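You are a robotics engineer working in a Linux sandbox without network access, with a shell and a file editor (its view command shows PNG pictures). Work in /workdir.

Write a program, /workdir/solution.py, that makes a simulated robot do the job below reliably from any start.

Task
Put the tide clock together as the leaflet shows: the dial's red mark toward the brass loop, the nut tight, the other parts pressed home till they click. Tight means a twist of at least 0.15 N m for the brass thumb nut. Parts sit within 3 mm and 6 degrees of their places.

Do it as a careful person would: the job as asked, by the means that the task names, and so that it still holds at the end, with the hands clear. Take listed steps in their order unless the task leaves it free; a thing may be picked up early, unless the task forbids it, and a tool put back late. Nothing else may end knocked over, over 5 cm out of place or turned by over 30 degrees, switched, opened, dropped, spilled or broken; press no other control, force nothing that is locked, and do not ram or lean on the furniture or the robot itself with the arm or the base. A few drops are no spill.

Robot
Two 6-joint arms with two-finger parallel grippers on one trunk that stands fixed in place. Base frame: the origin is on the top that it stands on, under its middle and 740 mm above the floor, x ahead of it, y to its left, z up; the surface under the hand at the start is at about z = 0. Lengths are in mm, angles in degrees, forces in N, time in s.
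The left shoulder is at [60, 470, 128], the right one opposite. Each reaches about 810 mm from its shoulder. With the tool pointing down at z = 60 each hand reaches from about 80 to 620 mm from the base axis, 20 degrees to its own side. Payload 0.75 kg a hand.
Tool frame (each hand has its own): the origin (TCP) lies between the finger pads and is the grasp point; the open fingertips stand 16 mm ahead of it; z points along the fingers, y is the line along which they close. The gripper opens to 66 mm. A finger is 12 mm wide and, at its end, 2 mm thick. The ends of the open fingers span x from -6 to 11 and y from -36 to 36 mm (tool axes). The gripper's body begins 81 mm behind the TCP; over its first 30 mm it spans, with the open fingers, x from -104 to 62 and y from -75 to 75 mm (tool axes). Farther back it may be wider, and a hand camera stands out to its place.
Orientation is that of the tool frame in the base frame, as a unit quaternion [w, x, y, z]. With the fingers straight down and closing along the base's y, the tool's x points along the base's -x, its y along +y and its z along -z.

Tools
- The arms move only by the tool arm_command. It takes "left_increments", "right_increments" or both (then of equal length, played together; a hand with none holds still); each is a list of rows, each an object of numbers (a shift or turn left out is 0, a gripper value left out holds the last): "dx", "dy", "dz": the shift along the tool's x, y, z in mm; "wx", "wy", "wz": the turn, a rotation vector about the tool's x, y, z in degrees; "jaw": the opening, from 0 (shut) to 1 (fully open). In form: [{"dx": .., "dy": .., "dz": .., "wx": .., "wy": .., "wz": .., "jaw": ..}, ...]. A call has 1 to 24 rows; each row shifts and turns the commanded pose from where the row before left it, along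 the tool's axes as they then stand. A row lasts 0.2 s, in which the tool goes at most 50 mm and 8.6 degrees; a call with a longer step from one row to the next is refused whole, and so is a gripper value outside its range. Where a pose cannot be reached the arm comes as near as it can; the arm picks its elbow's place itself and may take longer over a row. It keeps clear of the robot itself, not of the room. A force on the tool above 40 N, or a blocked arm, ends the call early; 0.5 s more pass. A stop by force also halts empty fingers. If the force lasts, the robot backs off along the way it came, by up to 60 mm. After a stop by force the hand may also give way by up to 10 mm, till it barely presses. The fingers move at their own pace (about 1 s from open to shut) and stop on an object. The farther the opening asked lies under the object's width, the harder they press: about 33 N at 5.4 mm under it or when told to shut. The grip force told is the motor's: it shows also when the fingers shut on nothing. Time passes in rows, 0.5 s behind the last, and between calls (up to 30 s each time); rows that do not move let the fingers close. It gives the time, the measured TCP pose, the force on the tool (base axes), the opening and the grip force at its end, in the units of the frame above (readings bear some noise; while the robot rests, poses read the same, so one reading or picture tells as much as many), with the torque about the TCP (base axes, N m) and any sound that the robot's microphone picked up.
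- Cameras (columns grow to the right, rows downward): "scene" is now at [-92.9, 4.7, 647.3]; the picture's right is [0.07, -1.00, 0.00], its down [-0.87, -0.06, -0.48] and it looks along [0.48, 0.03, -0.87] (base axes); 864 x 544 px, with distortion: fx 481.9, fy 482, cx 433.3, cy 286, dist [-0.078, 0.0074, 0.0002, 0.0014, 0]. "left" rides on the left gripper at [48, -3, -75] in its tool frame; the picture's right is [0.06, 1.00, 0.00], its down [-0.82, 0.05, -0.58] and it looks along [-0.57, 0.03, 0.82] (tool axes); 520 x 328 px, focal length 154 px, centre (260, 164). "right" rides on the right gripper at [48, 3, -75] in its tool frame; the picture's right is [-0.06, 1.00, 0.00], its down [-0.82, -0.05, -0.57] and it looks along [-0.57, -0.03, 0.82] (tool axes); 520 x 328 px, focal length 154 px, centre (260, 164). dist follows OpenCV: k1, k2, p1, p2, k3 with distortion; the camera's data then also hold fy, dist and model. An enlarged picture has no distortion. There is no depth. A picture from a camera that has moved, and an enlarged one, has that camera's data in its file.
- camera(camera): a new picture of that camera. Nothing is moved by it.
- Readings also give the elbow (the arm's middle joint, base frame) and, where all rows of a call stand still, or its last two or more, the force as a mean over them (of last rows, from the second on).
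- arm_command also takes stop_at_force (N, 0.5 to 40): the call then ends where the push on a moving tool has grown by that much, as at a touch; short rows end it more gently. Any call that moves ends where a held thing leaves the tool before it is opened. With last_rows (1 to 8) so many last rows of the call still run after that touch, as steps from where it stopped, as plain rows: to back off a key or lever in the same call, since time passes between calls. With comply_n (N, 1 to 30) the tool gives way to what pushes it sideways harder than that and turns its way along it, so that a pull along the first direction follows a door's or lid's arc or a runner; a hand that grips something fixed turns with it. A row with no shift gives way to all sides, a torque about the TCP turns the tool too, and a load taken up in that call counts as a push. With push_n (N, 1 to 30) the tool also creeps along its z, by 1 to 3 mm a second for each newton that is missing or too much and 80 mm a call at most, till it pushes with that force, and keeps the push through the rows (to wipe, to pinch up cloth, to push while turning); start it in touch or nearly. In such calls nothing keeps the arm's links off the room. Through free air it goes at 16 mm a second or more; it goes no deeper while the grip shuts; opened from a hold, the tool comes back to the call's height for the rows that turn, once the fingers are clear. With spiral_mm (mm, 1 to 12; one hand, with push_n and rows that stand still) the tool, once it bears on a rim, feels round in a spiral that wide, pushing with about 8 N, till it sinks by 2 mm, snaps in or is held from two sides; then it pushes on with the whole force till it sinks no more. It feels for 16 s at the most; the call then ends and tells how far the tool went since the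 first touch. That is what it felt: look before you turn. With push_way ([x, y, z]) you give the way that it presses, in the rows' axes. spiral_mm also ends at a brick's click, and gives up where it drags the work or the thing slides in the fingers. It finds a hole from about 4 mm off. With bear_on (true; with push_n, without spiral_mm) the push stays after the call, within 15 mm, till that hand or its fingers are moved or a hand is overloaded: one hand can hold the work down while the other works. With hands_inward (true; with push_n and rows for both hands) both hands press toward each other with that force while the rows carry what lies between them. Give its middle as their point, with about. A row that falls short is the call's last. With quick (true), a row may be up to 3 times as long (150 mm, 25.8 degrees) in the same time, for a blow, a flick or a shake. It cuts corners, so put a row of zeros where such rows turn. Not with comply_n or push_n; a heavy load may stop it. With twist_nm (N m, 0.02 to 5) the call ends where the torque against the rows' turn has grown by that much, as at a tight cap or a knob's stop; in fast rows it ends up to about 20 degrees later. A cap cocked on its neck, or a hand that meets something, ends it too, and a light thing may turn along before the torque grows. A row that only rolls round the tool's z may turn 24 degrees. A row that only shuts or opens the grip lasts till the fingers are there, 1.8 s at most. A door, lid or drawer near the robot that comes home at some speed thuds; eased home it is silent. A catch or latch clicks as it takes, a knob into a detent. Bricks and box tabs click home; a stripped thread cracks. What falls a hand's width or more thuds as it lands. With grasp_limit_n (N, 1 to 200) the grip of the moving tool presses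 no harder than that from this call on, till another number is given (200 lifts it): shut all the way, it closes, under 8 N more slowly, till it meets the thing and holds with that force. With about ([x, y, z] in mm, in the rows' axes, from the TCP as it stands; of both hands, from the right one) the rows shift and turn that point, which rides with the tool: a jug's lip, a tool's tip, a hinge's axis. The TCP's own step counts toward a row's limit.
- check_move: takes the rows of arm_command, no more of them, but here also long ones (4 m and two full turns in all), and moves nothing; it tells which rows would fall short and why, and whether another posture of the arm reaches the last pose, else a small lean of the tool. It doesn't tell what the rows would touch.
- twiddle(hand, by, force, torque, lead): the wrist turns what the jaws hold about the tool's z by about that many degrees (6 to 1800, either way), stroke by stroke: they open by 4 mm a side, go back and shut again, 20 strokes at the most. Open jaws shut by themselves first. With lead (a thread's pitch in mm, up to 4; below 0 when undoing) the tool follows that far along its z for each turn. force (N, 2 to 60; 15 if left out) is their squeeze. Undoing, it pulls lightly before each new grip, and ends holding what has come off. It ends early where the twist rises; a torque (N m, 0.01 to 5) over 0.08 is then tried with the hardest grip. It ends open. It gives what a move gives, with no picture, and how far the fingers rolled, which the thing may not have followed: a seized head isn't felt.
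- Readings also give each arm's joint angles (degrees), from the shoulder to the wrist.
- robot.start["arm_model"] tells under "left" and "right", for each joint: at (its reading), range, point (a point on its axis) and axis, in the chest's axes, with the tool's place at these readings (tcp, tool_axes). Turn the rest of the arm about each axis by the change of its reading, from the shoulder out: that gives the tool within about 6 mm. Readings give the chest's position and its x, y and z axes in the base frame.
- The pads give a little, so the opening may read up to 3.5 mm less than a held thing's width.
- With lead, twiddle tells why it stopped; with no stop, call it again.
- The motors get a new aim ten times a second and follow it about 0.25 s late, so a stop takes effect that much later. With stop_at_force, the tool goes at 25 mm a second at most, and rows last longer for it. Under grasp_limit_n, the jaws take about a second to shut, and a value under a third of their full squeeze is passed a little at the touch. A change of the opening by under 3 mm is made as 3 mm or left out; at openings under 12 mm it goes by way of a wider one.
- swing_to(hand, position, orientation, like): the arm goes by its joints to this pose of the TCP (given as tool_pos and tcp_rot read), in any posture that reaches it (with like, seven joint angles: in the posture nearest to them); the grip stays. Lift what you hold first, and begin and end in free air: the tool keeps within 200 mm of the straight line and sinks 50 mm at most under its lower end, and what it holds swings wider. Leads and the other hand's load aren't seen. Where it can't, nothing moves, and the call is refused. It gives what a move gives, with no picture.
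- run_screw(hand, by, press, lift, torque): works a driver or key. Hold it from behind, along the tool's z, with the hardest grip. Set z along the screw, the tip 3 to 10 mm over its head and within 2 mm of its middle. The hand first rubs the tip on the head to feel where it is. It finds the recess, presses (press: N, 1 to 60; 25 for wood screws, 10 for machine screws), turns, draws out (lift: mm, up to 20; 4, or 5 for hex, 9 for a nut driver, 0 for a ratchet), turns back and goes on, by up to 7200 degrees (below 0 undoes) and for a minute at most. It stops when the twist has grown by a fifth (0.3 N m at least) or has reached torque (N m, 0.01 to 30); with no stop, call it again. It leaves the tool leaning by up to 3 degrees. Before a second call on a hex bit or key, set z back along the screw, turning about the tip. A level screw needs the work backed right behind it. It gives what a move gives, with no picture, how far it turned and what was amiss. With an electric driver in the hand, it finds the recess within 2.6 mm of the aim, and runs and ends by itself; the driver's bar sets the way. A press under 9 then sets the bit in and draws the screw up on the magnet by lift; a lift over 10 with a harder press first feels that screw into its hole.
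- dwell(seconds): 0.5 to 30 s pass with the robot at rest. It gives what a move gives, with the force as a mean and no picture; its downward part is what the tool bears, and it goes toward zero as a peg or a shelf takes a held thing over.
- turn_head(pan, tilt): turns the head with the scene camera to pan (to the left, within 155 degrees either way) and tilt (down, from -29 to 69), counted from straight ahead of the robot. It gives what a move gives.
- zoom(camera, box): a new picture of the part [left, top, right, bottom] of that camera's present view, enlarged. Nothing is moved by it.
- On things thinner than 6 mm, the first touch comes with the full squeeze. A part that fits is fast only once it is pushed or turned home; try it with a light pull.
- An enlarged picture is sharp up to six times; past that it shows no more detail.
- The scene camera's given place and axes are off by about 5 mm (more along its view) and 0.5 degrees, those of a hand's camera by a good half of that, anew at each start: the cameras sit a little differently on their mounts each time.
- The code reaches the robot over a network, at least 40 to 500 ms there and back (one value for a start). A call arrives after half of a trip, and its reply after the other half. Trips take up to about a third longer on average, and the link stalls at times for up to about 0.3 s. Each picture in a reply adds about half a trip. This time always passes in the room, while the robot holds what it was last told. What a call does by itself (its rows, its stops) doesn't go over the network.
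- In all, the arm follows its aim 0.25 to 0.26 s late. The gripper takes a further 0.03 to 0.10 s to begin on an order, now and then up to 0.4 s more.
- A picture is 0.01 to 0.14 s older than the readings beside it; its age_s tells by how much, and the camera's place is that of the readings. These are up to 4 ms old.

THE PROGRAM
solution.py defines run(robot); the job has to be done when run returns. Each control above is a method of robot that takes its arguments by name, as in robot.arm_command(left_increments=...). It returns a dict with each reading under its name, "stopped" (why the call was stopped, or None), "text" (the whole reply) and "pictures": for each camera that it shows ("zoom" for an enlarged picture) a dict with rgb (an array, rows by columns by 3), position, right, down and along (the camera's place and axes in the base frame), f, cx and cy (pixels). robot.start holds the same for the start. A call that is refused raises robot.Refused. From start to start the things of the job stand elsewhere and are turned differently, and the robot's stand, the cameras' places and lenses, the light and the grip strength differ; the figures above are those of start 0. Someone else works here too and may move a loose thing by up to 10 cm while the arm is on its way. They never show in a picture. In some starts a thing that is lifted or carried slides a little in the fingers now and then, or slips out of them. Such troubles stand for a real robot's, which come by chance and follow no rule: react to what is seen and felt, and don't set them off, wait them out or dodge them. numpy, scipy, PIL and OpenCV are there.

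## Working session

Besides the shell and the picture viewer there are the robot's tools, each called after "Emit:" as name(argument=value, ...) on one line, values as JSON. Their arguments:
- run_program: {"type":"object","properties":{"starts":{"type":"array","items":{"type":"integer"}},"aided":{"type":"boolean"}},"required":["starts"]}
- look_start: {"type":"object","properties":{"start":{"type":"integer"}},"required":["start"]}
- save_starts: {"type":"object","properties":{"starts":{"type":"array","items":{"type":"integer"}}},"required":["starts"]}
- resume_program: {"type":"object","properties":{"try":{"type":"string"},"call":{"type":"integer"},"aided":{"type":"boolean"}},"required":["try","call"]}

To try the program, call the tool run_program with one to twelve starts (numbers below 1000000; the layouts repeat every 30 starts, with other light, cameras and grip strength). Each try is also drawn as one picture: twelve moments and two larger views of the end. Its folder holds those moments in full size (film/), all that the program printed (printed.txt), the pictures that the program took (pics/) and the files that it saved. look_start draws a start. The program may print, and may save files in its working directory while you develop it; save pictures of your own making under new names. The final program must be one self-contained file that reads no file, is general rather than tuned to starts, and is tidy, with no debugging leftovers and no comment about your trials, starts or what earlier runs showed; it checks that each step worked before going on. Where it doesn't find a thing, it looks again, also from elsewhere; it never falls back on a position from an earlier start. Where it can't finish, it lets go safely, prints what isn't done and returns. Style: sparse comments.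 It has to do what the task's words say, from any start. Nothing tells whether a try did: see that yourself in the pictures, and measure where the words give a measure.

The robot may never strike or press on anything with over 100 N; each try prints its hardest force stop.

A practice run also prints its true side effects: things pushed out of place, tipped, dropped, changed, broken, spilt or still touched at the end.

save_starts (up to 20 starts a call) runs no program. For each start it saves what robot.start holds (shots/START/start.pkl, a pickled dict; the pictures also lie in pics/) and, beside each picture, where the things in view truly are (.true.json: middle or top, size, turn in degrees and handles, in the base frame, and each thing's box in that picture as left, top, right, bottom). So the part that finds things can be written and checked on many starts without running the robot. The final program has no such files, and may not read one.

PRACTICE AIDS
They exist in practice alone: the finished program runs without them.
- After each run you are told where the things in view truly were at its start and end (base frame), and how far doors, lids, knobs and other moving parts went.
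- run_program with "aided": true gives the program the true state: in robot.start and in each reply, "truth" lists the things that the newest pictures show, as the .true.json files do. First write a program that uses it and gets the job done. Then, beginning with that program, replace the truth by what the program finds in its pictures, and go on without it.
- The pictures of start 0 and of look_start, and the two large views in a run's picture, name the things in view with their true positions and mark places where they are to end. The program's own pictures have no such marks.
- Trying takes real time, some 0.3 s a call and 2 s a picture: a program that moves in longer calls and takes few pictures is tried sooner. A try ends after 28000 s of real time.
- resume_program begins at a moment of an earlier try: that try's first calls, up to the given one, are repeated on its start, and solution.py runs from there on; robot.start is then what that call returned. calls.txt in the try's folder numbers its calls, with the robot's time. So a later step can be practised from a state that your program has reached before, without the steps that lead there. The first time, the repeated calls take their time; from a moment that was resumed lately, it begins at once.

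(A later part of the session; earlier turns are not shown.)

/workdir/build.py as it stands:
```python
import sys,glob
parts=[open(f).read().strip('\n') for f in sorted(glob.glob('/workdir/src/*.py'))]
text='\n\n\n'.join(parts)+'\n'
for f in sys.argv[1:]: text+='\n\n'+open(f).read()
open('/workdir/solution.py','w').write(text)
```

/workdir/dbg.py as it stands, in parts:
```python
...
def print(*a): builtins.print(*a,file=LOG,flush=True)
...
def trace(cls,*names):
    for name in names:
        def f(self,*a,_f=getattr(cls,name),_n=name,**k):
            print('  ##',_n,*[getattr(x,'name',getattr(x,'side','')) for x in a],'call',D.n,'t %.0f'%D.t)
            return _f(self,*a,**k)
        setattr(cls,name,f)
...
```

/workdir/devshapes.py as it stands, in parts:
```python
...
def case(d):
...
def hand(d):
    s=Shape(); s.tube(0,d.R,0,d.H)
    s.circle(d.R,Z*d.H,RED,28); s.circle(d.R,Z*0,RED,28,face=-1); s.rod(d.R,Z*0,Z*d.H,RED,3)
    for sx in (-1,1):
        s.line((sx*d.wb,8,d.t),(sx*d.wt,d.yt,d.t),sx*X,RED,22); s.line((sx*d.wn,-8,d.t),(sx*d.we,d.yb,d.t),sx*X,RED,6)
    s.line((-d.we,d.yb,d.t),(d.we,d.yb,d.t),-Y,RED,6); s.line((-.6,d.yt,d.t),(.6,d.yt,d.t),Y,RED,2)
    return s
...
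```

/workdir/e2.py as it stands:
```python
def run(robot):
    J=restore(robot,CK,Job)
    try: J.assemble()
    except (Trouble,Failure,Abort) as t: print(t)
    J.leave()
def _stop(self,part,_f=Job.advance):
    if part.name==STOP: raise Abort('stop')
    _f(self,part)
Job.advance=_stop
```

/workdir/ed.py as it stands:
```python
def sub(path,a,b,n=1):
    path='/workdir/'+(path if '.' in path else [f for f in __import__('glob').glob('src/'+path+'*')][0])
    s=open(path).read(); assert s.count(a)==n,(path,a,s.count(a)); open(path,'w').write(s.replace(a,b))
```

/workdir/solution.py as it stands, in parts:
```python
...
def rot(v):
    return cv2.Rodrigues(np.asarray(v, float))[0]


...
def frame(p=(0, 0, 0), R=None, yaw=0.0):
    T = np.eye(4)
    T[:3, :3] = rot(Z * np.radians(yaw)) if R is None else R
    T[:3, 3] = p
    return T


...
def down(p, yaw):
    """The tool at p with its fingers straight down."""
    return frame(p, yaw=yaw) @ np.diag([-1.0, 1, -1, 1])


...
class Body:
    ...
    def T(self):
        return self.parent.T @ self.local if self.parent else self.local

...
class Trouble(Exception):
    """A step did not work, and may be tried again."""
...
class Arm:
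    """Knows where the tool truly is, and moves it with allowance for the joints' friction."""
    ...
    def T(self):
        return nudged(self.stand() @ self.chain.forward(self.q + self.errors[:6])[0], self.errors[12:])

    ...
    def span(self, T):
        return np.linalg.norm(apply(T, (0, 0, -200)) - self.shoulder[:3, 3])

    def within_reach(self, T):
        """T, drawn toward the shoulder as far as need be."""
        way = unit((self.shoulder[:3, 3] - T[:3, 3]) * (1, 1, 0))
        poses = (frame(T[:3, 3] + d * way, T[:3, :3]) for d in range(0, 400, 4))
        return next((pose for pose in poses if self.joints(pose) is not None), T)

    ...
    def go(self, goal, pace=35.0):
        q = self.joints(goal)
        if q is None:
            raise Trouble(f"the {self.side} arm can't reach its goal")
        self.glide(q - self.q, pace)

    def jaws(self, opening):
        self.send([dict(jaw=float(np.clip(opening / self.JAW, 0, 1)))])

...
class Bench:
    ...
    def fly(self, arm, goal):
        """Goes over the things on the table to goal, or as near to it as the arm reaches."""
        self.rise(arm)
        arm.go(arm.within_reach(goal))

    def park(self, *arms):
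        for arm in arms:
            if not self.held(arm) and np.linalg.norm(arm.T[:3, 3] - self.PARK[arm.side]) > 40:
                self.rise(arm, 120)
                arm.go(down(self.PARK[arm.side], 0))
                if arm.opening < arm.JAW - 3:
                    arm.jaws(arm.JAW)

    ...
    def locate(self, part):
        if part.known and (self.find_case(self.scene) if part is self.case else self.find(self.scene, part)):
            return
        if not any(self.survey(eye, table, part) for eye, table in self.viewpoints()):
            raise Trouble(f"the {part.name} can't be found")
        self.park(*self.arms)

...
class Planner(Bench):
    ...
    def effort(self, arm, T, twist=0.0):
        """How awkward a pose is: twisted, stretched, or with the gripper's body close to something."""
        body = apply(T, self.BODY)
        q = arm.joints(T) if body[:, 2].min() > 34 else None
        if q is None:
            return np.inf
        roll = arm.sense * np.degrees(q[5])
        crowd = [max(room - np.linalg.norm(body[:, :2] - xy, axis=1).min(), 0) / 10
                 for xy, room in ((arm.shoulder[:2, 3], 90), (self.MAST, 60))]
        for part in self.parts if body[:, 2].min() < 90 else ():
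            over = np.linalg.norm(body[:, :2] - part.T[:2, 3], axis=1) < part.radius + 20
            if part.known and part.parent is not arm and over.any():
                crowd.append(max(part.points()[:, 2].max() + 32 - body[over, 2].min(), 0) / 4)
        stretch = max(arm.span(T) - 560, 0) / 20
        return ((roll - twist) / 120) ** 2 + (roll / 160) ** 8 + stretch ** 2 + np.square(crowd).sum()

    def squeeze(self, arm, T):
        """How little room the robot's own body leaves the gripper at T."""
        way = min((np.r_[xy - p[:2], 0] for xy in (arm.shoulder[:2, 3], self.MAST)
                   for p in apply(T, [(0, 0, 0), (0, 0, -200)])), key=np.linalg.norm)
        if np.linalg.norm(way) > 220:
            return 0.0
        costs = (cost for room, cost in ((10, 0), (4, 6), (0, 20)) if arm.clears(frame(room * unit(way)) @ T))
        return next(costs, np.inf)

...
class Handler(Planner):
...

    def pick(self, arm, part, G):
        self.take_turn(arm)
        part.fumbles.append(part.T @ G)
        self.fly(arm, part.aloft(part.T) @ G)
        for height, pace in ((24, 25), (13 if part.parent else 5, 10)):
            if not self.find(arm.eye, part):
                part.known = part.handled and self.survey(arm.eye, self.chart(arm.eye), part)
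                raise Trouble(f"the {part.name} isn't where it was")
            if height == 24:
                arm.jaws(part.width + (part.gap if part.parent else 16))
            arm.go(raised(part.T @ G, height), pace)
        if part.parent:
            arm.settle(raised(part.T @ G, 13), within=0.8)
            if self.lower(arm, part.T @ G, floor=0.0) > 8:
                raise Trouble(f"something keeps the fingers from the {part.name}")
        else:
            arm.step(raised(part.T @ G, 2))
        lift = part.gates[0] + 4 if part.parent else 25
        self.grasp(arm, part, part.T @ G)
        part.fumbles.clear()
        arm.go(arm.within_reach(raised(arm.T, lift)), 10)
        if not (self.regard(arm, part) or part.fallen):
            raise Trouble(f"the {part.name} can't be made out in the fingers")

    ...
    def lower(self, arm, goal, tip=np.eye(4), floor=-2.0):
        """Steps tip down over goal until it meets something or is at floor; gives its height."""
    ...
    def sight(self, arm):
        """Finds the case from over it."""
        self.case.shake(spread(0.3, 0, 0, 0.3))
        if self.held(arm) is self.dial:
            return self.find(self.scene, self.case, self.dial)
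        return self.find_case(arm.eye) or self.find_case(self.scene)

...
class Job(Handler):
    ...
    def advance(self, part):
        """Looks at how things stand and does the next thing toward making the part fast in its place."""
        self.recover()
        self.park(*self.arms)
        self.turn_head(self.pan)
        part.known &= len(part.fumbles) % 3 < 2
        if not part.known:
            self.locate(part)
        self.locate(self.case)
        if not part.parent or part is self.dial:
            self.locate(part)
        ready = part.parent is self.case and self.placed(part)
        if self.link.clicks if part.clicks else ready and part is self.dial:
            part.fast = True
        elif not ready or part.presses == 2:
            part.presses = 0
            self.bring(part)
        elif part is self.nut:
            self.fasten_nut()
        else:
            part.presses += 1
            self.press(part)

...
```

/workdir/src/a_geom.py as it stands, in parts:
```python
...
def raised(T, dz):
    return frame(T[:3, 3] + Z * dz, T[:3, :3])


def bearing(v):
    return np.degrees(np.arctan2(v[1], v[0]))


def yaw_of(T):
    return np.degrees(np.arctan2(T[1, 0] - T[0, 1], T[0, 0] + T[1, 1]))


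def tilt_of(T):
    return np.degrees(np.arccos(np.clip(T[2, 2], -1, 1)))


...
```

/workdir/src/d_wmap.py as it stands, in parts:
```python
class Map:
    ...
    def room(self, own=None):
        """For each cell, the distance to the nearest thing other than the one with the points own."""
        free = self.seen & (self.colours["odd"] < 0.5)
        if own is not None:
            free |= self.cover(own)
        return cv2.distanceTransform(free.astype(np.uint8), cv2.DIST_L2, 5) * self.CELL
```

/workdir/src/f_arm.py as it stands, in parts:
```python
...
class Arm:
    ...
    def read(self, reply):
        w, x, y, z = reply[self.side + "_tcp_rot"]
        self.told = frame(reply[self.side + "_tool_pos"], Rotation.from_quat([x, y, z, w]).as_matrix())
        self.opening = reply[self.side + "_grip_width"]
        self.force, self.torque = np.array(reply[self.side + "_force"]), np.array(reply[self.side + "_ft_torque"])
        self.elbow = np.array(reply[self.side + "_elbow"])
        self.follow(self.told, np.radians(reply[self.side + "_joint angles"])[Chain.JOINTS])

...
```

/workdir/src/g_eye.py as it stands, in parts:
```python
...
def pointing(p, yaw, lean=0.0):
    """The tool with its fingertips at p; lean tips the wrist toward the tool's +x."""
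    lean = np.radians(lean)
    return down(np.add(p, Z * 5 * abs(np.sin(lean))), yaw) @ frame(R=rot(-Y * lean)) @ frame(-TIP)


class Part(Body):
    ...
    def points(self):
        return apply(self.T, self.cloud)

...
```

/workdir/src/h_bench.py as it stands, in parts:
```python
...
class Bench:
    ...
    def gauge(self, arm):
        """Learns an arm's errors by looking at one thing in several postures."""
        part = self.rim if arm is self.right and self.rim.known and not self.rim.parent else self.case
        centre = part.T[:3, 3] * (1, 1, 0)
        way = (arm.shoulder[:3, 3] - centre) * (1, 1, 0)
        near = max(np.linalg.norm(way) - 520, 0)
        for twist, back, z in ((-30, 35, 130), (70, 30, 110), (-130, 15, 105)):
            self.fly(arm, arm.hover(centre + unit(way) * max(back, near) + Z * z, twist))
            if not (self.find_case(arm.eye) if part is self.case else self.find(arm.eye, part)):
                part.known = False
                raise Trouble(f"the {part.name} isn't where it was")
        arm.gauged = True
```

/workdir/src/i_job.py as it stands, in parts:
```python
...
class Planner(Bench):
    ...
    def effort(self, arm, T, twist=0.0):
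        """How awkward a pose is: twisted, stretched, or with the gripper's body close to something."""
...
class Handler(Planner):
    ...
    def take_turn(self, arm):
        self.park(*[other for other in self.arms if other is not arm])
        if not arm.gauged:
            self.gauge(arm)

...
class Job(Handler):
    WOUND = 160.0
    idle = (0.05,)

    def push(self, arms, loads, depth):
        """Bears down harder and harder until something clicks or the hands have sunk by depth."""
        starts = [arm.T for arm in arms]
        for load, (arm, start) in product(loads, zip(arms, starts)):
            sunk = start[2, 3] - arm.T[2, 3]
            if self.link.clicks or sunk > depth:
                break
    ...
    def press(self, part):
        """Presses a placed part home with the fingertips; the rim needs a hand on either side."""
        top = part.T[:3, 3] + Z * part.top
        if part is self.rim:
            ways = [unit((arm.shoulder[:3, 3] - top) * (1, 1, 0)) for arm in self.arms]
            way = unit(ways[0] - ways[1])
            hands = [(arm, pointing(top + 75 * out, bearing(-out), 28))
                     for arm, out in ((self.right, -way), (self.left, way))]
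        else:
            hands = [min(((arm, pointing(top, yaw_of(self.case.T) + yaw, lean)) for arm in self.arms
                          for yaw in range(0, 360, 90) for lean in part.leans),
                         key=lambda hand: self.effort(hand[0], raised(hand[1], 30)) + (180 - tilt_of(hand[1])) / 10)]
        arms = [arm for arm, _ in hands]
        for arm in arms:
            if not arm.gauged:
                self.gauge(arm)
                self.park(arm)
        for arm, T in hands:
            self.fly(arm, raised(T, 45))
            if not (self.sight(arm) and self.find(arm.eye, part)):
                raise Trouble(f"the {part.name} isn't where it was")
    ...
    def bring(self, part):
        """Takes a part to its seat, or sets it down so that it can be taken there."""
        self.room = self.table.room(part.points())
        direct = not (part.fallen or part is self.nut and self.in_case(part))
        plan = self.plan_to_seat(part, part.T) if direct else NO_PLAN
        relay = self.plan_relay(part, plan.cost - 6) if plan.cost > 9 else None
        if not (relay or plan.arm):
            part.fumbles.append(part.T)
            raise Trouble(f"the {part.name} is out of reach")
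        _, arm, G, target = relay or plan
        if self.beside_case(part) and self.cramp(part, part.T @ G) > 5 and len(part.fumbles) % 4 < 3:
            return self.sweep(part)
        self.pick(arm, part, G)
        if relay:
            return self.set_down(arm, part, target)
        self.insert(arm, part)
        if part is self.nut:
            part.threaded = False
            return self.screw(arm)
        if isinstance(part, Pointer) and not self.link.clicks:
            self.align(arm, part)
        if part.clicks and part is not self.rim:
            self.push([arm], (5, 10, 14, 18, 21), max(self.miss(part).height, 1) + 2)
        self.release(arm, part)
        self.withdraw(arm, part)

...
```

```bash
cd /workdir && cat > /tmp/p.py <<'EOF'
exec(open('ed.py').read())
sub('i_', '''            hands = [(arm, pointing(top + 75 * out, bearing(-out), 28))
                     for arm, out in ((self.right, -way), (self.left, way))]
        else:
            hands = [min(((arm, pointing(top, yaw_of(self.case.T) + yaw, lean)) for arm in self.arms
                          for yaw in range(0, 360, 90) for lean in part.leans),
                         key=lambda hand: self.effort(hand[0], raised(hand[1], 30)) + (180 - tilt_of(hand[1])) / 10)]
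''', '''            choices = [[(arm, pointing(top + 75 * out, bearing(-out), lean)) for lean in part.presses_at]
                       for arm, out in ((self.right, -way), (self.left, way))]
        else:
            choices = [[(arm, pointing(top, yaw_of(self.case.T) + yaw, lean)) for arm in self.arms
                        for yaw in range(0, 360, 90) for lean in part.leans]]
        hands = [min(choice, key=lambda hand: self.effort(hand[0], raised(hand[1], 30)) - tilt_of(hand[1]) / 10)
                 for choice in choices]
'''.replace('part.presses_at','self.RIM_LEANS'))
sub('i_', '''    WOUND = 160.0
''', '''    WOUND, RIM_LEANS = 160.0, (28, 40, 52)
''')
sub('i_', '''        self.room = self.table.room(part.points())
        direct =''', '''        self.room = self.table.room(part.points())
        if part is self.rim and not self.right.gauged:
            self.take_turn(self.right)
        direct =''')
sub('h_', '''back, near) + Z * z, twist))''', '''back, near) + Z * z, twist * (0.4 if near > 150 else 1)))''')
EOF
python3 /tmp/p.py; awk 'length>120' src/*.py; cat > e4.py <<'EOF'
CK='/workdir/runs/053_start274/ck_rim1.pkl'; STOP='x'
EOF
python3 build.py dbg.py e2.py e4.py; grep -n "CHECKPOINT rim" runs/053_start274/log.txt | head -3
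```

```text
469:CHECKPOINT rim1 call 454
522:CHECKPOINT rim2 call 504
537:CHECKPOINT rim3 call 517
```

Emit:
resume_program(try="053_start274", call=454)

```text
start 274: the program ran to its end; ended at 740 s after 105 calls; force stops 0; side effects: none; picture: runs/054_start274/film.png
truly, at the start (base frame, mm): tide clock case middle [343.0, 142.0, 21.0], turned -105.0 degrees; tide dial middle [261.0, 506.0, 6.0], turned -48.0 degrees; clock cell middle [276.0, 359.0, 7.0], turned -88.0 degrees; clock movement middle [350.0, 347.0, 23.0], turned 108.0 degrees; brass thumb nut middle [111.0, 272.0, 4.0], turned 174.0 degrees; red clock hand middle [118.0, 32.0, 6.0], turned 166.0 degrees; blue clock rim middle [343.0, -116.0, 9.0], turned 89.0 degrees; cell cradle middle [205.0, -15.0, 7.0], turned -90.0 degrees; leaflet middle [577.0, 69.0, 133.0], turned -89.0 degrees; green hopper middle [405.0, -275.0, 25.0], turned -90.0 degrees; white sleeve middle [310.0, -290.0, 11.0], turned -90.0 degrees; grounds tray middle [210.0, -309.0, 19.0], turned -180.0 degrees; cone burr middle [320.0, -370.0, 13.0], turned -90.0 degrees; ring burr middle [410.0, -370.0, 10.0], turned -90.0 degrees
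truly, at the end (base frame, mm): tide clock case middle [367.0, 185.0, 21.0], turned -107.0 degrees; tide dial middle [353.0, 189.0, 35.0], turned -107.0 degrees; clock cell middle [401.0, 175.0, 20.0], turned -107.0 degrees; clock movement middle [353.0, 190.0, 35.0], turned 73.0 degrees; brass thumb nut middle [353.0, 190.0, 45.0], turned -42.0 degrees; red clock hand middle [371.0, 184.0, 57.0], turned -107.0 degrees; blue clock rim middle [353.0, 190.0, 45.0], turned 80.0 degrees; grounds tray middle [210.0, -309.0, 19.0], turned -180.0 degrees; white sleeve middle [310.0, -290.0, 11.0], turned -90.0 degrees; cone burr middle [320.0, -370.0, 13.0], turned -90.0 degrees; green hopper middle [405.0, -275.0, 25.0], turned -90.0 degrees; table mill box middle [370.0, -490.0, 95.0], turned -90.0 degrees; ring burr middle [410.0, -370.0, 10.0], turned -90.0 degrees; cell cradle middle [205.0, -15.0, 7.0], turned -90.0 degrees
undone []
```

```bash
cd /workdir && tail -n 45 runs/054_start274/log.txt | cut -c1-150; grep CHECKPOINT runs/054_start274/log.txt; cat > e4.py <<'EOF'
CK='/workdir/runs/054_start274/ck_rim3.pkl'; STOP='x'
Job.RIM_LEANS=(52,)
EOF
python3 build.py dbg.py e2.py e4.py; ls runs/054_start274/*.pkl
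```

```text
    look 23 scene case sup 0.88 mark 0.76 n 52 chi 0 [-0.0 0.0 -0.0 | 0.0 -0.0 -0.0] at [353.6 188.2  -0.1] -107.8 tilt 0  
  ## press rim call 517 t 670
    look 24 right dial sup 0.83 mark 0.93 n 128 chi 2 [-1.0 -1.5 -0.5 | 0.2 -1.0 1.4] at [353.2 186.3  28.4] -106.4 tilt 1  
    look 25 right case sup 1.00 mark 1.00 n 17 chi 1 [-0.0 0.1 -0.0 | 0.0 0.0 -0.0] at [353.6 187.8  -0.1] -107.8 tilt 0  BAD
    look 26 right rim sup 0.79 mark 0.79 n 156 chi 3 [0.1 -0.2 0.5 | 0.1 0.1 0.0] at [353.7 187.1  37.1] -7.5 tilt 0  
      step 523 r [0.2 0.3 -0.1 | -0.3 -0.3 0.4] z 75.5 F [0.2 2.  0.4]
    look 27 left dial sup 0.84 mark 1.00 n 127 chi 1 [0.2 0.5 0.2 | -0.0 -0.0 -0.1] at [354.4 187.6  29. ] -107.7 tilt 0  
    look 28 left case sup 0.56 mark -1.00 n 9 chi 0 [-0.0 -0.0 0.0 | -0.0 0.0 0.0] at [353.7 187.8  -0.1] -107.8 tilt 0  BAD
    look 29 left rim sup 0.70 mark 0.70 n 142 chi 2 [0.1 0.0 0.3 | -0.1 0.0 -0.0] at [353.8 187.4  37.2] -7.6 tilt 0  
      step 529 l [-1.1 -1.6 -1.6 | 0.4 0.2 -0.8] z 74.5 F [-0.9  0.6  0.9]
      step 530 l [0.4 -0.7 3.6 | -0.4 -0.1 0.2] z 79.8 F [ 2.2 -1.3 -1.2]
      step 531 l [-0.1 1.2 -2.8 | 0.5 0.5 0.0] z 73.4 F [-1.   0.   0.6]
      step 532 l [0.7 0.4 1.2 | -0.0 0.1 0.4] z 77.3 F [ 0.9 -0.9 -0.2]
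      step 533 l [0.5 0.9 -0.6 | 0.5 0.1 0.1] z 75.6 F [0.1 0.2 0.2]
      step 534 l [-0.4 0.1 0.2 | 0.2 0.1 -0.0] z 76.4 F [ 1.6  0.  -1.1]
      step 535 r [0.3 -0.1 -0.3 | -0.2 0.3 -0.2] z 73.3 F [2.  2.9 1.2]
      step 536 l [0.6 -0.4 0.3 | 0.3 0.1 0.3] z 74.5 F [ 0.3 -0.5  1.1]
      step 537 r [0.3 -0.3 0.8 | -0.3 0.1 -0.1] z 72.9 F [-1.8 -2.6  2.3]
      step 538 l [-1.2 -0.6 0.5 | 0.5 0.6 -0.0] z 73.2 F [-2.2  1.4  4.6]
      step 539 r [0.4 0.2 2.2 | -0.1 0.0 -0.2] z 73.3 F [0.7 0.3 3.1]
      step 540 l [-0.9 -0.6 1.4 | 0.4 0.7 -0.1] z 73.0 F [-2.3  2.2  5.9]
      step 541 r [0.1 -0.1 0.4 | 0.0 0.0 -0.0] z 72.8 F [1.2 0.6 7.9] load 5
      step 542 l [0.0 0.2 0.7 | -0.0 0.1 -0.1] z 73.1 F [0.3 2.1 6.8] load 5
      step 543 r [0.3 -0.2 0.4 | 0.1 0.1 -0.1] z 72.5 F [-0.7  0.7  9.3] load 8
      step 544 l [-0.2 0.1 0.6 | -0.1 0.2 -0.1] z 73.1 F [0.  0.7 9.7] load 8
    >> 545 arm_command heard: snap
      step 545 r [0.2 0.4 -0.1 | -0.0 0.1 -0.2] z 71.7 F [-0.7  0.4 12.6] load 11
  ## withdraw left rim call 552 t 730
    look 30 left dial sup 0.85 mark 1.00 n 127 chi 1 [-0.4 -0.2 -0.0 | -0.0 0.1 -0.1] at [353.9 187.2  28.8] -107.8 tilt 0  
    look 31 left case sup 0.62 mark -1.00 n 8 chi 0 [-0.0 -0.0 0.0 | -0.0 0.0 0.0] at [353.7 187.8  -0.1] -107.8 tilt 0  BAD
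    look 32 left rim sup 0.71 mark 0.71 n 142 chi 2 [-0.1 0.5 -0.2 | 0.2 0.0 -0.0] at [353.5 187.9  35.7] -7.6 tilt 0  
===== rim 4
CHECKPOINT rim4 call 556
  ## locate case call 558 t 739
    look 33 scene dial sup 0.96 mark 0.87 n 136 chi 1 [-0.0 -0.1 -0.0 | 0.0 -0.0 0.1] at [354.2 187.2  28.9] -107.7 tilt 0  
    look 34 scene case sup 0.92 mark 0.86 n 53 chi 0 [-0.0 -0.0 -0.0 | 0.0 -0.0 0.0] at [353.6 187.7  -0.1] -107.8 tilt 0  
  DONE rim miss [ 0.12 -0.05  0.12  0.  ] call 559 t 739 real 544
The clock is together.
  FINAL cell True [0.23 0.01 0.02 0.1 ]
  FINAL movement True [0.16 0.04 0.07 0.24]
  FINAL dial True [0.9  0.17 0.08 0.04]
  FINAL nut True [ 0. -0.  0.  0.]
  FINAL hand True [0.14 0.   0.01 0.13]
  FINAL rim True [ 0.12 -0.05  0.12  0.  ]
  FINAL calls 559 t 739 real 544
CHECKPOINT rim2 call 455
CHECKPOINT rim3 call 513
CHECKPOINT rim4 call 556
runs/054_start274/ck_rim2.pkl
runs/054_start274/ck_rim3.pkl
runs/054_start274/ck_rim4.pkl
runs/054_start274/rec.pkl
```

Emit:
resume_program(try="054_start274", call=513)

```text
start 274: the program ran to its end; ended at 755 s after 54 calls; force stops 0; side effects: none; picture: runs/055_start274/film.png
truly, at the start (base frame, mm): tide clock case middle [343.0, 142.0, 21.0], turned -105.0 degrees; tide dial middle [261.0, 506.0, 6.0], turned -48.0 degrees; clock cell middle [276.0, 359.0, 7.0], turned -88.0 degrees; clock movement middle [350.0, 347.0, 23.0], turned 108.0 degrees; brass thumb nut middle [111.0, 272.0, 4.0], turned 174.0 degrees; red clock hand middle [118.0, 32.0, 6.0], turned 166.0 degrees; blue clock rim middle [343.0, -116.0, 9.0], turned 89.0 degrees; cell cradle middle [205.0, -15.0, 7.0], turned -90.0 degrees; leaflet middle [577.0, 69.0, 133.0], turned -89.0 degrees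; green hopper middle [405.0, -275.0, 25.0], turned -90.0 degrees; white sleeve middle [310.0, -290.0, 11.0], turned -90.0 degrees; grounds tray middle [210.0, -309.0, 19.0], turned -180.0 degrees; cone burr middle [320.0, -370.0, 13.0], turned -90.0 degrees; ring burr middle [410.0, -370.0, 10.0], turned -90.0 degrees
truly, at the end (base frame, mm): tide clock case middle [367.0, 186.0, 21.0], turned -107.0 degrees; tide dial middle [353.0, 190.0, 35.0], turned -107.0 degrees; brass thumb nut middle [353.0, 190.0, 45.0], turned -42.0 degrees; red clock hand middle [371.0, 185.0, 57.0], turned -107.0 degrees; blue clock rim middle [353.0, 190.0, 45.0], turned 77.0 degrees; grounds tray middle [210.0, -309.0, 19.0], turned -180.0 degrees; white sleeve middle [310.0, -290.0, 11.0], turned -90.0 degrees; cone burr middle [320.0, -370.0, 13.0], turned -90.0 degrees; green hopper middle [405.0, -275.0, 25.0], turned -90.0 degrees; table mill box middle [370.0, -490.0, 95.0], turned -90.0 degrees; ring burr middle [410.0, -370.0, 10.0], turned -90.0 degrees; cell cradle middle [205.0, -15.0, 7.0], turned -90.0 degrees
undone []
```

```bash
cd /workdir && cut -c1-130 runs/055_start274/log.txt | grep -v "  look" | tail -n 50
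```

```text
===== rim 4
CHECKPOINT rim4 call 514
  ## locate case call 517 t 671
  ## press rim call 518 t 671
      step 525 r [-2.0 0.0 -1.7 | -0.3 0.3 0.3] z 72.7 F [-1.5 -0.8  1.5]
      step 526 r [-0.1 0.3 0.3 | -0.2 0.1 0.2] z 74.6 F [-1.9 -1.9 -0.9]
      step 533 l [-0.4 -0.8 -0.7 | -0.0 -0.1 -0.5] z 73.7 F [ 0.7 -0.3  1.5]
      step 534 l [0.2 -1.0 3.0 | -0.4 -0.5 -0.2] z 77.4 F [ 2.8 -1.8 -2.2]
      step 535 l [-0.4 1.0 -1.5 | 0.1 0.3 -0.2] z 72.9 F [0.5 0.4 0.6]
      step 536 l [0.4 0.2 2.4 | -0.2 -0.0 0.2] z 76.8 F [ 1.3  0.1 -1.4]
      step 537 l [1.1 0.7 -2.4 | 0.0 0.6 0.5] z 72.1 F [-0.9  0.6  1.5]
      step 538 l [-1.7 -0.4 0.6 | -0.2 0.4 -0.5] z 75.1 F [ 0.2  0.1 -1.6]
      step 539 l [-0.3 -0.0 -0.8 | -0.1 0.5 0.0] z 73.6 F [-1.9  0.2 -0.5]
      step 540 r [1.9 -0.4 1.4 | 0.2 -0.2 -0.1] z 73.8 F [1.1 0.7 1.3]
      step 541 l [0.7 0.0 0.2 | 0.3 0.4 0.1] z 72.6 F [0.  1.  0.4]
      step 542 r [0.9 -1.1 1.8 | -0.2 -0.1 0.2] z 72.6 F [-2.5 -4.1  1.9]
      step 543 l [1.0 -0.1 1.8 | 0.4 0.3 0.4] z 72.7 F [ 0.3 -0.2  1.7]
      step 544 r [0.4 0.9 2.7 | 0.1 0.4 -0.4] z 72.5 F [-2.8 -4.   2.8]
      step 545 l [0.4 -0.4 2.1 | 0.3 0.5 0.1] z 72.0 F [-2.5  0.5  5.8]
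      step 546 r [-0.4 0.2 0.4 | -0.2 0.1 0.1] z 72.4 F [-3.1 -3.1  7.1] load 5
      step 547 l [0.3 -0.1 0.6 | -0.0 0.0 0.1] z 72.0 F [-0.8  0.   6.7] load 5
      step 548 r [0.5 0.5 0.4 | -0.6 0.3 -0.1] z 72.2 F [-2.3 -2.6 10.7] load 8
      step 549 l [0.3 0.1 0.5 | 0.1 0.1 -0.0] z 71.8 F [-1.8 -0.5 10.5] load 8
    >> 550 arm_command heard: snap
      step 550 r [-0.3 -0.2 -0.4 | -0.9 0.5 0.3] z 71.2 F [-1.5 -2.  13.4] load 11
  ## withdraw left rim call 558 t 741
===== rim 5
CHECKPOINT rim5 call 562
  ## locate case call 566 t 754
  DONE rim miss [ 0.11 -0.07  0.12  0.  ] call 567 t 754 real 120
The clock is together.
  FINAL cell True [0.23 0.01 0.02 0.1 ]
  FINAL movement True [0.16 0.04 0.07 0.24]
  FINAL dial True [0.9  0.18 0.08 0.03]
  FINAL nut True [ 0. -0.  0.  0.]
  FINAL hand True [0.14 0.   0.01 0.13]
  FINAL rim True [ 0.11 -0.07  0.12  0.  ]
  FINAL calls 567 t 754 real 120
```

```bash
cd /workdir && cp -r src old/src_v11 && python3 - <<'EOF'
import glob,re,numpy as np
n=0
for f in sorted(glob.glob('runs/0[3-5]*/log.txt')):
    t=open(f).read()
    L=[[float(x) for x in m.split()] for m in re.findall(r'scene case sup (?:0\.[89]|1\.0).*? at \[([^\]]*)\]',t)]
    if len(L)<2 or '===== cell 1' not in t: continue
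    n+=1
    a,b=np.array(L[0]),np.array(L[-1])
    if np.linalg.norm(a-b)>25: print(f[5:-8],a[:2],b[:2],np.round(b-a)[:2],'dl %.0f dr %.0f'%(np.hypot(b[0]-60,b[1]-470),np.hypot(b[0]-60,b[1]+470)))
print(n)
EOF
```

```text
044_start122 [399.8 103.5] [326.8 170.2] [-73.  67.] dl 401 dr 694
044_start134 [393.3  21.2] [374.5 104.2] [-19.  83.] dl 482 dr 655
044_start135 [335.   94.6] [379.   44.5] [ 44. -50.] dl 532 dr 605
048_start242 [401.8 106. ] [338.9 133.4] [-63.  27.] dl 437 dr 665
048_start243 [331.5  85.7] [362.2  15.6] [ 31. -70.] dl 546 dr 572
048_start255 [333.5  90.9] [316.3 115.3] [-17.  24.] dl 438 dr 639
053_start274 [325.4 147.7] [351.  191.1] [26. 43.] dl 403 dr 722
77
```

```bash
cd /workdir && cat src/c_parts.py | sed -n 1,127p; cat inj.py; sed -n 1,19p src/a_geom.py
```

```text
# ---------------------------------------------------------------- the kit's outlines
# Each frame lies under the part's axis, the cell's on it. The loop, the red mark and the
# hand's tip lie toward +y, the cell's gold end toward +x.

SIDES, LOOP = (-1, 1), 99 * Y


def case_shape(bare=True):
    s = Shape()
    s.tube(0, 74.4, 10.4, 11.4)
    s.tube(74.4, 85, 0, 36)
    s.tube(74.4, 79, 36, 41)
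    s.circle(85, Z * 36, WARM, 90)
    s.circle(85, Z * 4, WARM, 90, face=-1)
    for r, side, n in ((15.8, 1, 28), (8.9, -1, 16)):
        s.circle(r, LOOP + Z * 32.8, GOLD, n, side)
        s.circle(r, LOOP + Z * 28.2, GOLD, n, side, -1)
    if not bare:
        return s
    s.circle(74.4, Z * 41, LIGHT, 90, side=-1, drawn=True)
    s.block((-26, 43, 11.4), (26, 58, 12.6))
    for a in SIDES:
        for b in SIDES:
            s.block((a * 27.7, b * 16.2, 11.4), (a * 30.9, b * 30.9, 17.6), DARK, (1, 5, 1))
            s.block((a * 16.2, b * 27.7, 11.4), (a * 30.9, b * 30.9, 17.6), DARK, (5, 1, 1))
            s.block((a * 15.1, 50.5 + b * 7.5, 11.4), (a * 20.9, 50.5 + b * 10.3, 17.2), DARK, (2, 1, 1))
        s.block((a * 26.3, 43.5, 11.4), (a * 29.3, 57.5, 23))
        s.polygon([(a * 38 + u * 6.1, 47.5 + v * 6.1) for u, v in ((-1, -1), (1, -1), (1, 1), (-1, 1))], 11.4, BLUE, 4)
        for z, face in ((12.6, Z), (11.4, -Z)):
            s.line((-14, 50.5 + a * 7.5, z), (14, 50.5 + a * 7.5, z), a * Y + face, DARK, 8, (face, a * Y))
    return s


def cell_shape():
    s, axis = Shape(), np.zeros(3)
    s.block((-25, -5, -5), (23.6, 5, 5))
    s.rod(6.8, axis - X * 25, axis + X * 8.9, BLUE, 16)
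    s.rod(6.8, axis + X * 8.9, axis + X * 23.6, GOLD, 7)
    s.circle(6.8, axis - X * 25, BLUE, 24, face=-1, axis=X)
    s.circle(6.8, axis + X * 23.6, GOLD, 24, axis=X)
    a = np.linspace(0, 2 * np.pi, 24, endpoint=False)[:, None]
    radial = np.cos(a) * Y + np.sin(a) * Z
    s.add(axis + X * 8.9 + 6.8 * radial, np.cross(X, radial), X, radial, radial, BLUE, True)
    return s


def movement_shape():
    s = Shape()
    s.block((-26.75, -26.75, 0.2), (26.75, 26.75, 16.9), DARK, (16, 16, 4))
    s.tube(0, 3.9, 17, 37.3)
    s.tube(0, 2, 37.3, 46)
    s.rod(3.9, Z * 17, Z * 37.3, GOLD, 8)
    s.circle(3.9, Z * 17, GOLD, 14, face=-1)
    s.circle(3.9, Z * 37.3, GOLD, 14)
    s.rod(2, Z * 39, Z * 45.6, ANY, 3)
    return s


def dial_shape():
    s = Shape()
    s.tube(0, 73, 0, 3.2)
    s.tube(0, 11.8, 3.2, 12)
    s.circle(70.8, Z * 3.2, DARK, 72, drawn=True)
    s.circle(69.7, Z * 3.2, DARK, 72, side=-1, drawn=True)
    s.polygon([(-11.65, 45.1), (11.65, 45.1), (0, 69.7)], 3.2, RED, 10)
    s.circle(11.8, Z * 12, GOLD, 32)
    s.circle(11.8, Z * 3.2, GOLD, 32, face=-1)
    s.rod(11.8, Z * 3.2, Z * 12, GOLD, 2)
    s.circle(4.35, Z * 12, ANY, 16, side=-1, drawn=True)
    return s


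def nut_shape():
    s = Shape()
    s.tube(0, 13.5, 0, 7.5)
    s.circle(13.5, Z * 7.5, ANY, 72)
    s.circle(13.5, Z * 0, ANY, 72, face=-1)
    s.rod(13.5, Z * 0, Z * 8, ANY, 2)
    s.circle(4.3, Z * 8, ANY, 28, side=-1, drawn=True)
    s.circle(4.3, Z * -0.5, ANY, 28, side=-1, face=-1, drawn=True)
    return s


def hand_shape():
    s = Shape()
    s.tube(0, 7.4, 0, 11.4)
    s.block((-3, -20, 0.2), (3, 28, 1.3))
    s.circle(7.4, Z * 11.4, RED, 28)
    s.circle(7.4, Z * 0, RED, 28, face=-1)
    s.rod(7.4, Z * 0, Z * 11.4, RED, 3)
    edges = [((-5.2, -20), (5.2, -20), -Y, 6), ((-0.6, 58.2), (0.6, 58.2), Y, 2)]
    for a in SIDES:
        edges += [((a * 4.1, 8), (a * 1.4, 58.2), a * X, 22), ((a * 3.5, -8), (a * 5.2, -20), a * X, 6)]
    for (p, q, out, n), (z, face) in product(edges, ((1.3, Z), (0.2, -Z))):
        s.line((*p, z), (*q, z), out + face, RED, n, (face, out))
    return s


def rim_shape():
    s = Shape()
    s.tube(76, 84, 7, 15)
    s.circle(86, Z * 16, BLUE, 90)
    s.circle(85.85, Z * 0, BLUE, 90, face=-1)
    s.circle(75.9, Z * 18, BLUE, 90, side=-1)
    s.circle(73.9, Z * 5.8, BLUE, 90, side=-1, face=-1)
    return s


def finger_shape(opening):
    """The outline of both fingers as the hand's camera sees it, in the tool frame."""
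    s = Shape()
    for a in SIDES:
        tip, inner, back, top, heel = ((x, a * (opening / 2 + y), z) for x, y, z in (
            (8.28, 2.1, 15.84), (8.28, 0, 15.84), (-1.57, 0, 15.74), (14.44, 15.7, -15), (-12, 2.7, -15)))
        for p, q, out, n in ((tip, top, X + Z, 14), (tip, inner, X + Z, 2),
                             (inner, back, Z - a * Y, 10), (back, heel, -X - a * Y, 14)):
            s.line(p, q, out, DARK, n, (-Z, Z))
    return s


def finger_hulls(opening):
    lower = [(9.5, -0.7, 16.5), (9.5, 3, 16.5), (-3, -0.7, 16.5), (15.5, 17, -14), (-14, 2, -15),
             (-26, 5, -50), (20, 32, -40), (-26, 32, -50)]
    upper = [(23, 2, -25), (23, 32, -25), (23, 2, -62), (23, 32, -62), (-20, 4, -50), (-20, 32, -50)]
    return [(np.array(P) + Y * opening / 2) * (1, a, 1) for a in SIDES for P in (lower, upper)]
class I: rng=None; left=None; count={}; FIRST,LATER=0.5,0.1; aim=None
def _rows(self,path,_f=Arm.rows): I.aim=self.aim; return _f(self,path)
Arm.rows=_rows
def _pick(self,arm,part,G,_f=Job.pick):
    I.left=None; fallen=part.fallen; _f(self,arm,part,G)
    if I.rng is None: I.rng=np.random.default_rng(int(time.time()*1000)%2**31)
    if not fallen and I.rng.random()<(I.LATER if I.count.get(part.name) else I.FIRST):
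        I.left=I.rng.uniform(0,50+np.linalg.norm(part.T[:2,3]-self.seat(part)[:2,3])+25); I.part=part
Job.pick=_pick
def _send(self,rows,_f=Arm.send):
    if I.left is not None and I.part.parent is self and 'jaw' not in rows[0] and len(rows)>3:
        for k,r in enumerate(rows[:22]):
            I.left-=np.linalg.norm([r['dx'],r['dy'],r['dz']])
            if I.left<0:
                I.left=None; I.count[I.part.name]=I.count.get(I.part.name,0)+1
                rows=[dict(r) for r in rows[:k+3]]; rows[k]['jaw']=min((I.part.width+5)/66,1)
                T=self.chain.forward(I.aim)[0]
                for r in rows: T=T@frame((r['dx'],r['dy'],r['dz']),rot(np.radians([r['wx'],r['wy'],r['wz']])))
                self.aim=self.chain.inverse(T,I.aim); _f(self,rows); self.jaws(0)
                raise Trouble('INJECTED drop at %s'%np.round(I.part.T[:3,3]))
        else: pass
    _f(self,rows)
Arm.send=_send
for _n in('lower','release'):
    def _g(self,*a,_f=getattr(Job,_n),**k): I.left=None; return _f(self,*a,**k)
    setattr(Job,_n,_g)
"""Puts the tide clock together: cell, movement, dial, nut, hand, rim."""
from collections import namedtuple
from itertools import product

import cv2
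import numpy as np
from scipy.optimize import linprog
from scipy.spatial.transform import Rotation

X, Y, Z = np.eye(3)


def rot(v):
    return cv2.Rodrigues(np.asarray(v, float))[0]


def rotvec(R):
    return Rotation.from_matrix(R).as_rotvec()
```

```bash
cd /workdir && cat > /tmp/p.py <<'EOF'
exec(open('ed.py').read())
sub('i_', '''    def pick(self, arm, part, G):
''', '''    def draw_case(self):
        """Draws the case, by the inside of its wall, to where a hand reaches its middle."""
        arm = min(self.arms, key=self.stretch)
        self.take_turn(arm)
        self.fly(arm, pointing(self.case.T[:3, 3] + (-56, 0, 90), 0, 10))
        if not self.sight(arm):
            raise Trouble("the case isn't where it was")
        hook = pointing(self.case.T[:3, 3] + (-56, 0, 35), 0, 10)
        length = next(d for d in range(0, 400, 5) if self.stretch(arm, d) < arm.SPAN - 15)
        arm.jaws(0)
        arm.go(raised(hook, 15), 10)
        self.case.known = False
        if self.lower(arm, hook, floor=0.0) < 3:
            arm.go(frame(-X * (length + 8)) @ hook, 5)
        arm.go(frame((5, 0, 25)) @ arm.T, 8)

    def pick(self, arm, part, G):
''')
sub('i_', '''    def squeeze(self, arm, T):
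''', '''    def stretch(self, arm, nearer=0.0):
        """How far an arm is stretched with its hand over the case."""
        return arm.span(down(self.case.T[:3, 3] + (-nearer, 0, 84), 0))

    def squeeze(self, arm, T):
''')
sub('i_', '''        stretch = max(arm.span(T) - 560, 0) / 20
        return ((roll - twist) / 120) ** 2 + (roll / 160) ** 8 + stretch ** 2 + np.square(crowd).sum()
''', '''        strain = max(arm.span(T) - 560, 0) / 20
        return ((roll - twist) / 120) ** 2 + (roll / 160) ** 8 + strain ** 2 + np.square(crowd).sum()
''')
sub('i_', '''            part.fast = True
        elif not ready''', '''            part.fast = True
        elif part is not self.rim and min(map(self.stretch, self.arms)) > Arm.SPAN:
            self.draw_case()
        elif not ready''')
EOF
python3 /tmp/p.py; awk 'length>120' src/*.py
cat > inj2.py <<'EOF'
class P: rng=None; stage=None; done=False
trace(Job,'draw_case')
def _adv2(self,part,_f=Job.advance):
    if P.rng is None:
        P.rng=np.random.default_rng(int(time.time()*1000)%2**31); P.stage=P.rng.choice(['cell','movement','dial','nut','hand','rim'])
    if part.name==P.stage and not P.done and not any(map(self.held,self.arms)):
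        P.done=True; self.park(*self.arms); self.locate(self.case); c=self.case.T[:3,3].copy(); arm=self.left; self.take_turn(arm)
        if c[1]<70:
            way=rot(Z*np.radians(P.rng.uniform(-15,20)))@X; L=P.rng.uniform(55,85)
            a=pointing(c-way*104+Z*18,bearing(way),10); b=frame(way*(L+14))@a; gap=30
        else:
            way=rot(Z*np.radians(P.rng.uniform(30,70)))@X; L=P.rng.uniform(70,95)
            a=pointing(c+way*56+Z*35,bearing(way),0); b=frame(way*(L+14))@a; gap=0
        print('INJECT push',P.stage,c,way*L)
        self.fly(arm,raised(a,70)); arm.jaws(gap); arm.go(raised(a,12),10); self.lower(arm,a,floor=0.0); arm.go(arm.within_reach(b),5); arm.go(arm.within_reach(frame(-way*6+Z*40)@arm.T),8)
    _f(self,part)
Job.advance=_adv2
EOF
python3 build.py dbg.py inj2.py; python3 -c "import ast;ast.parse(open('solution.py').read())"
```

```text
(no output)
```

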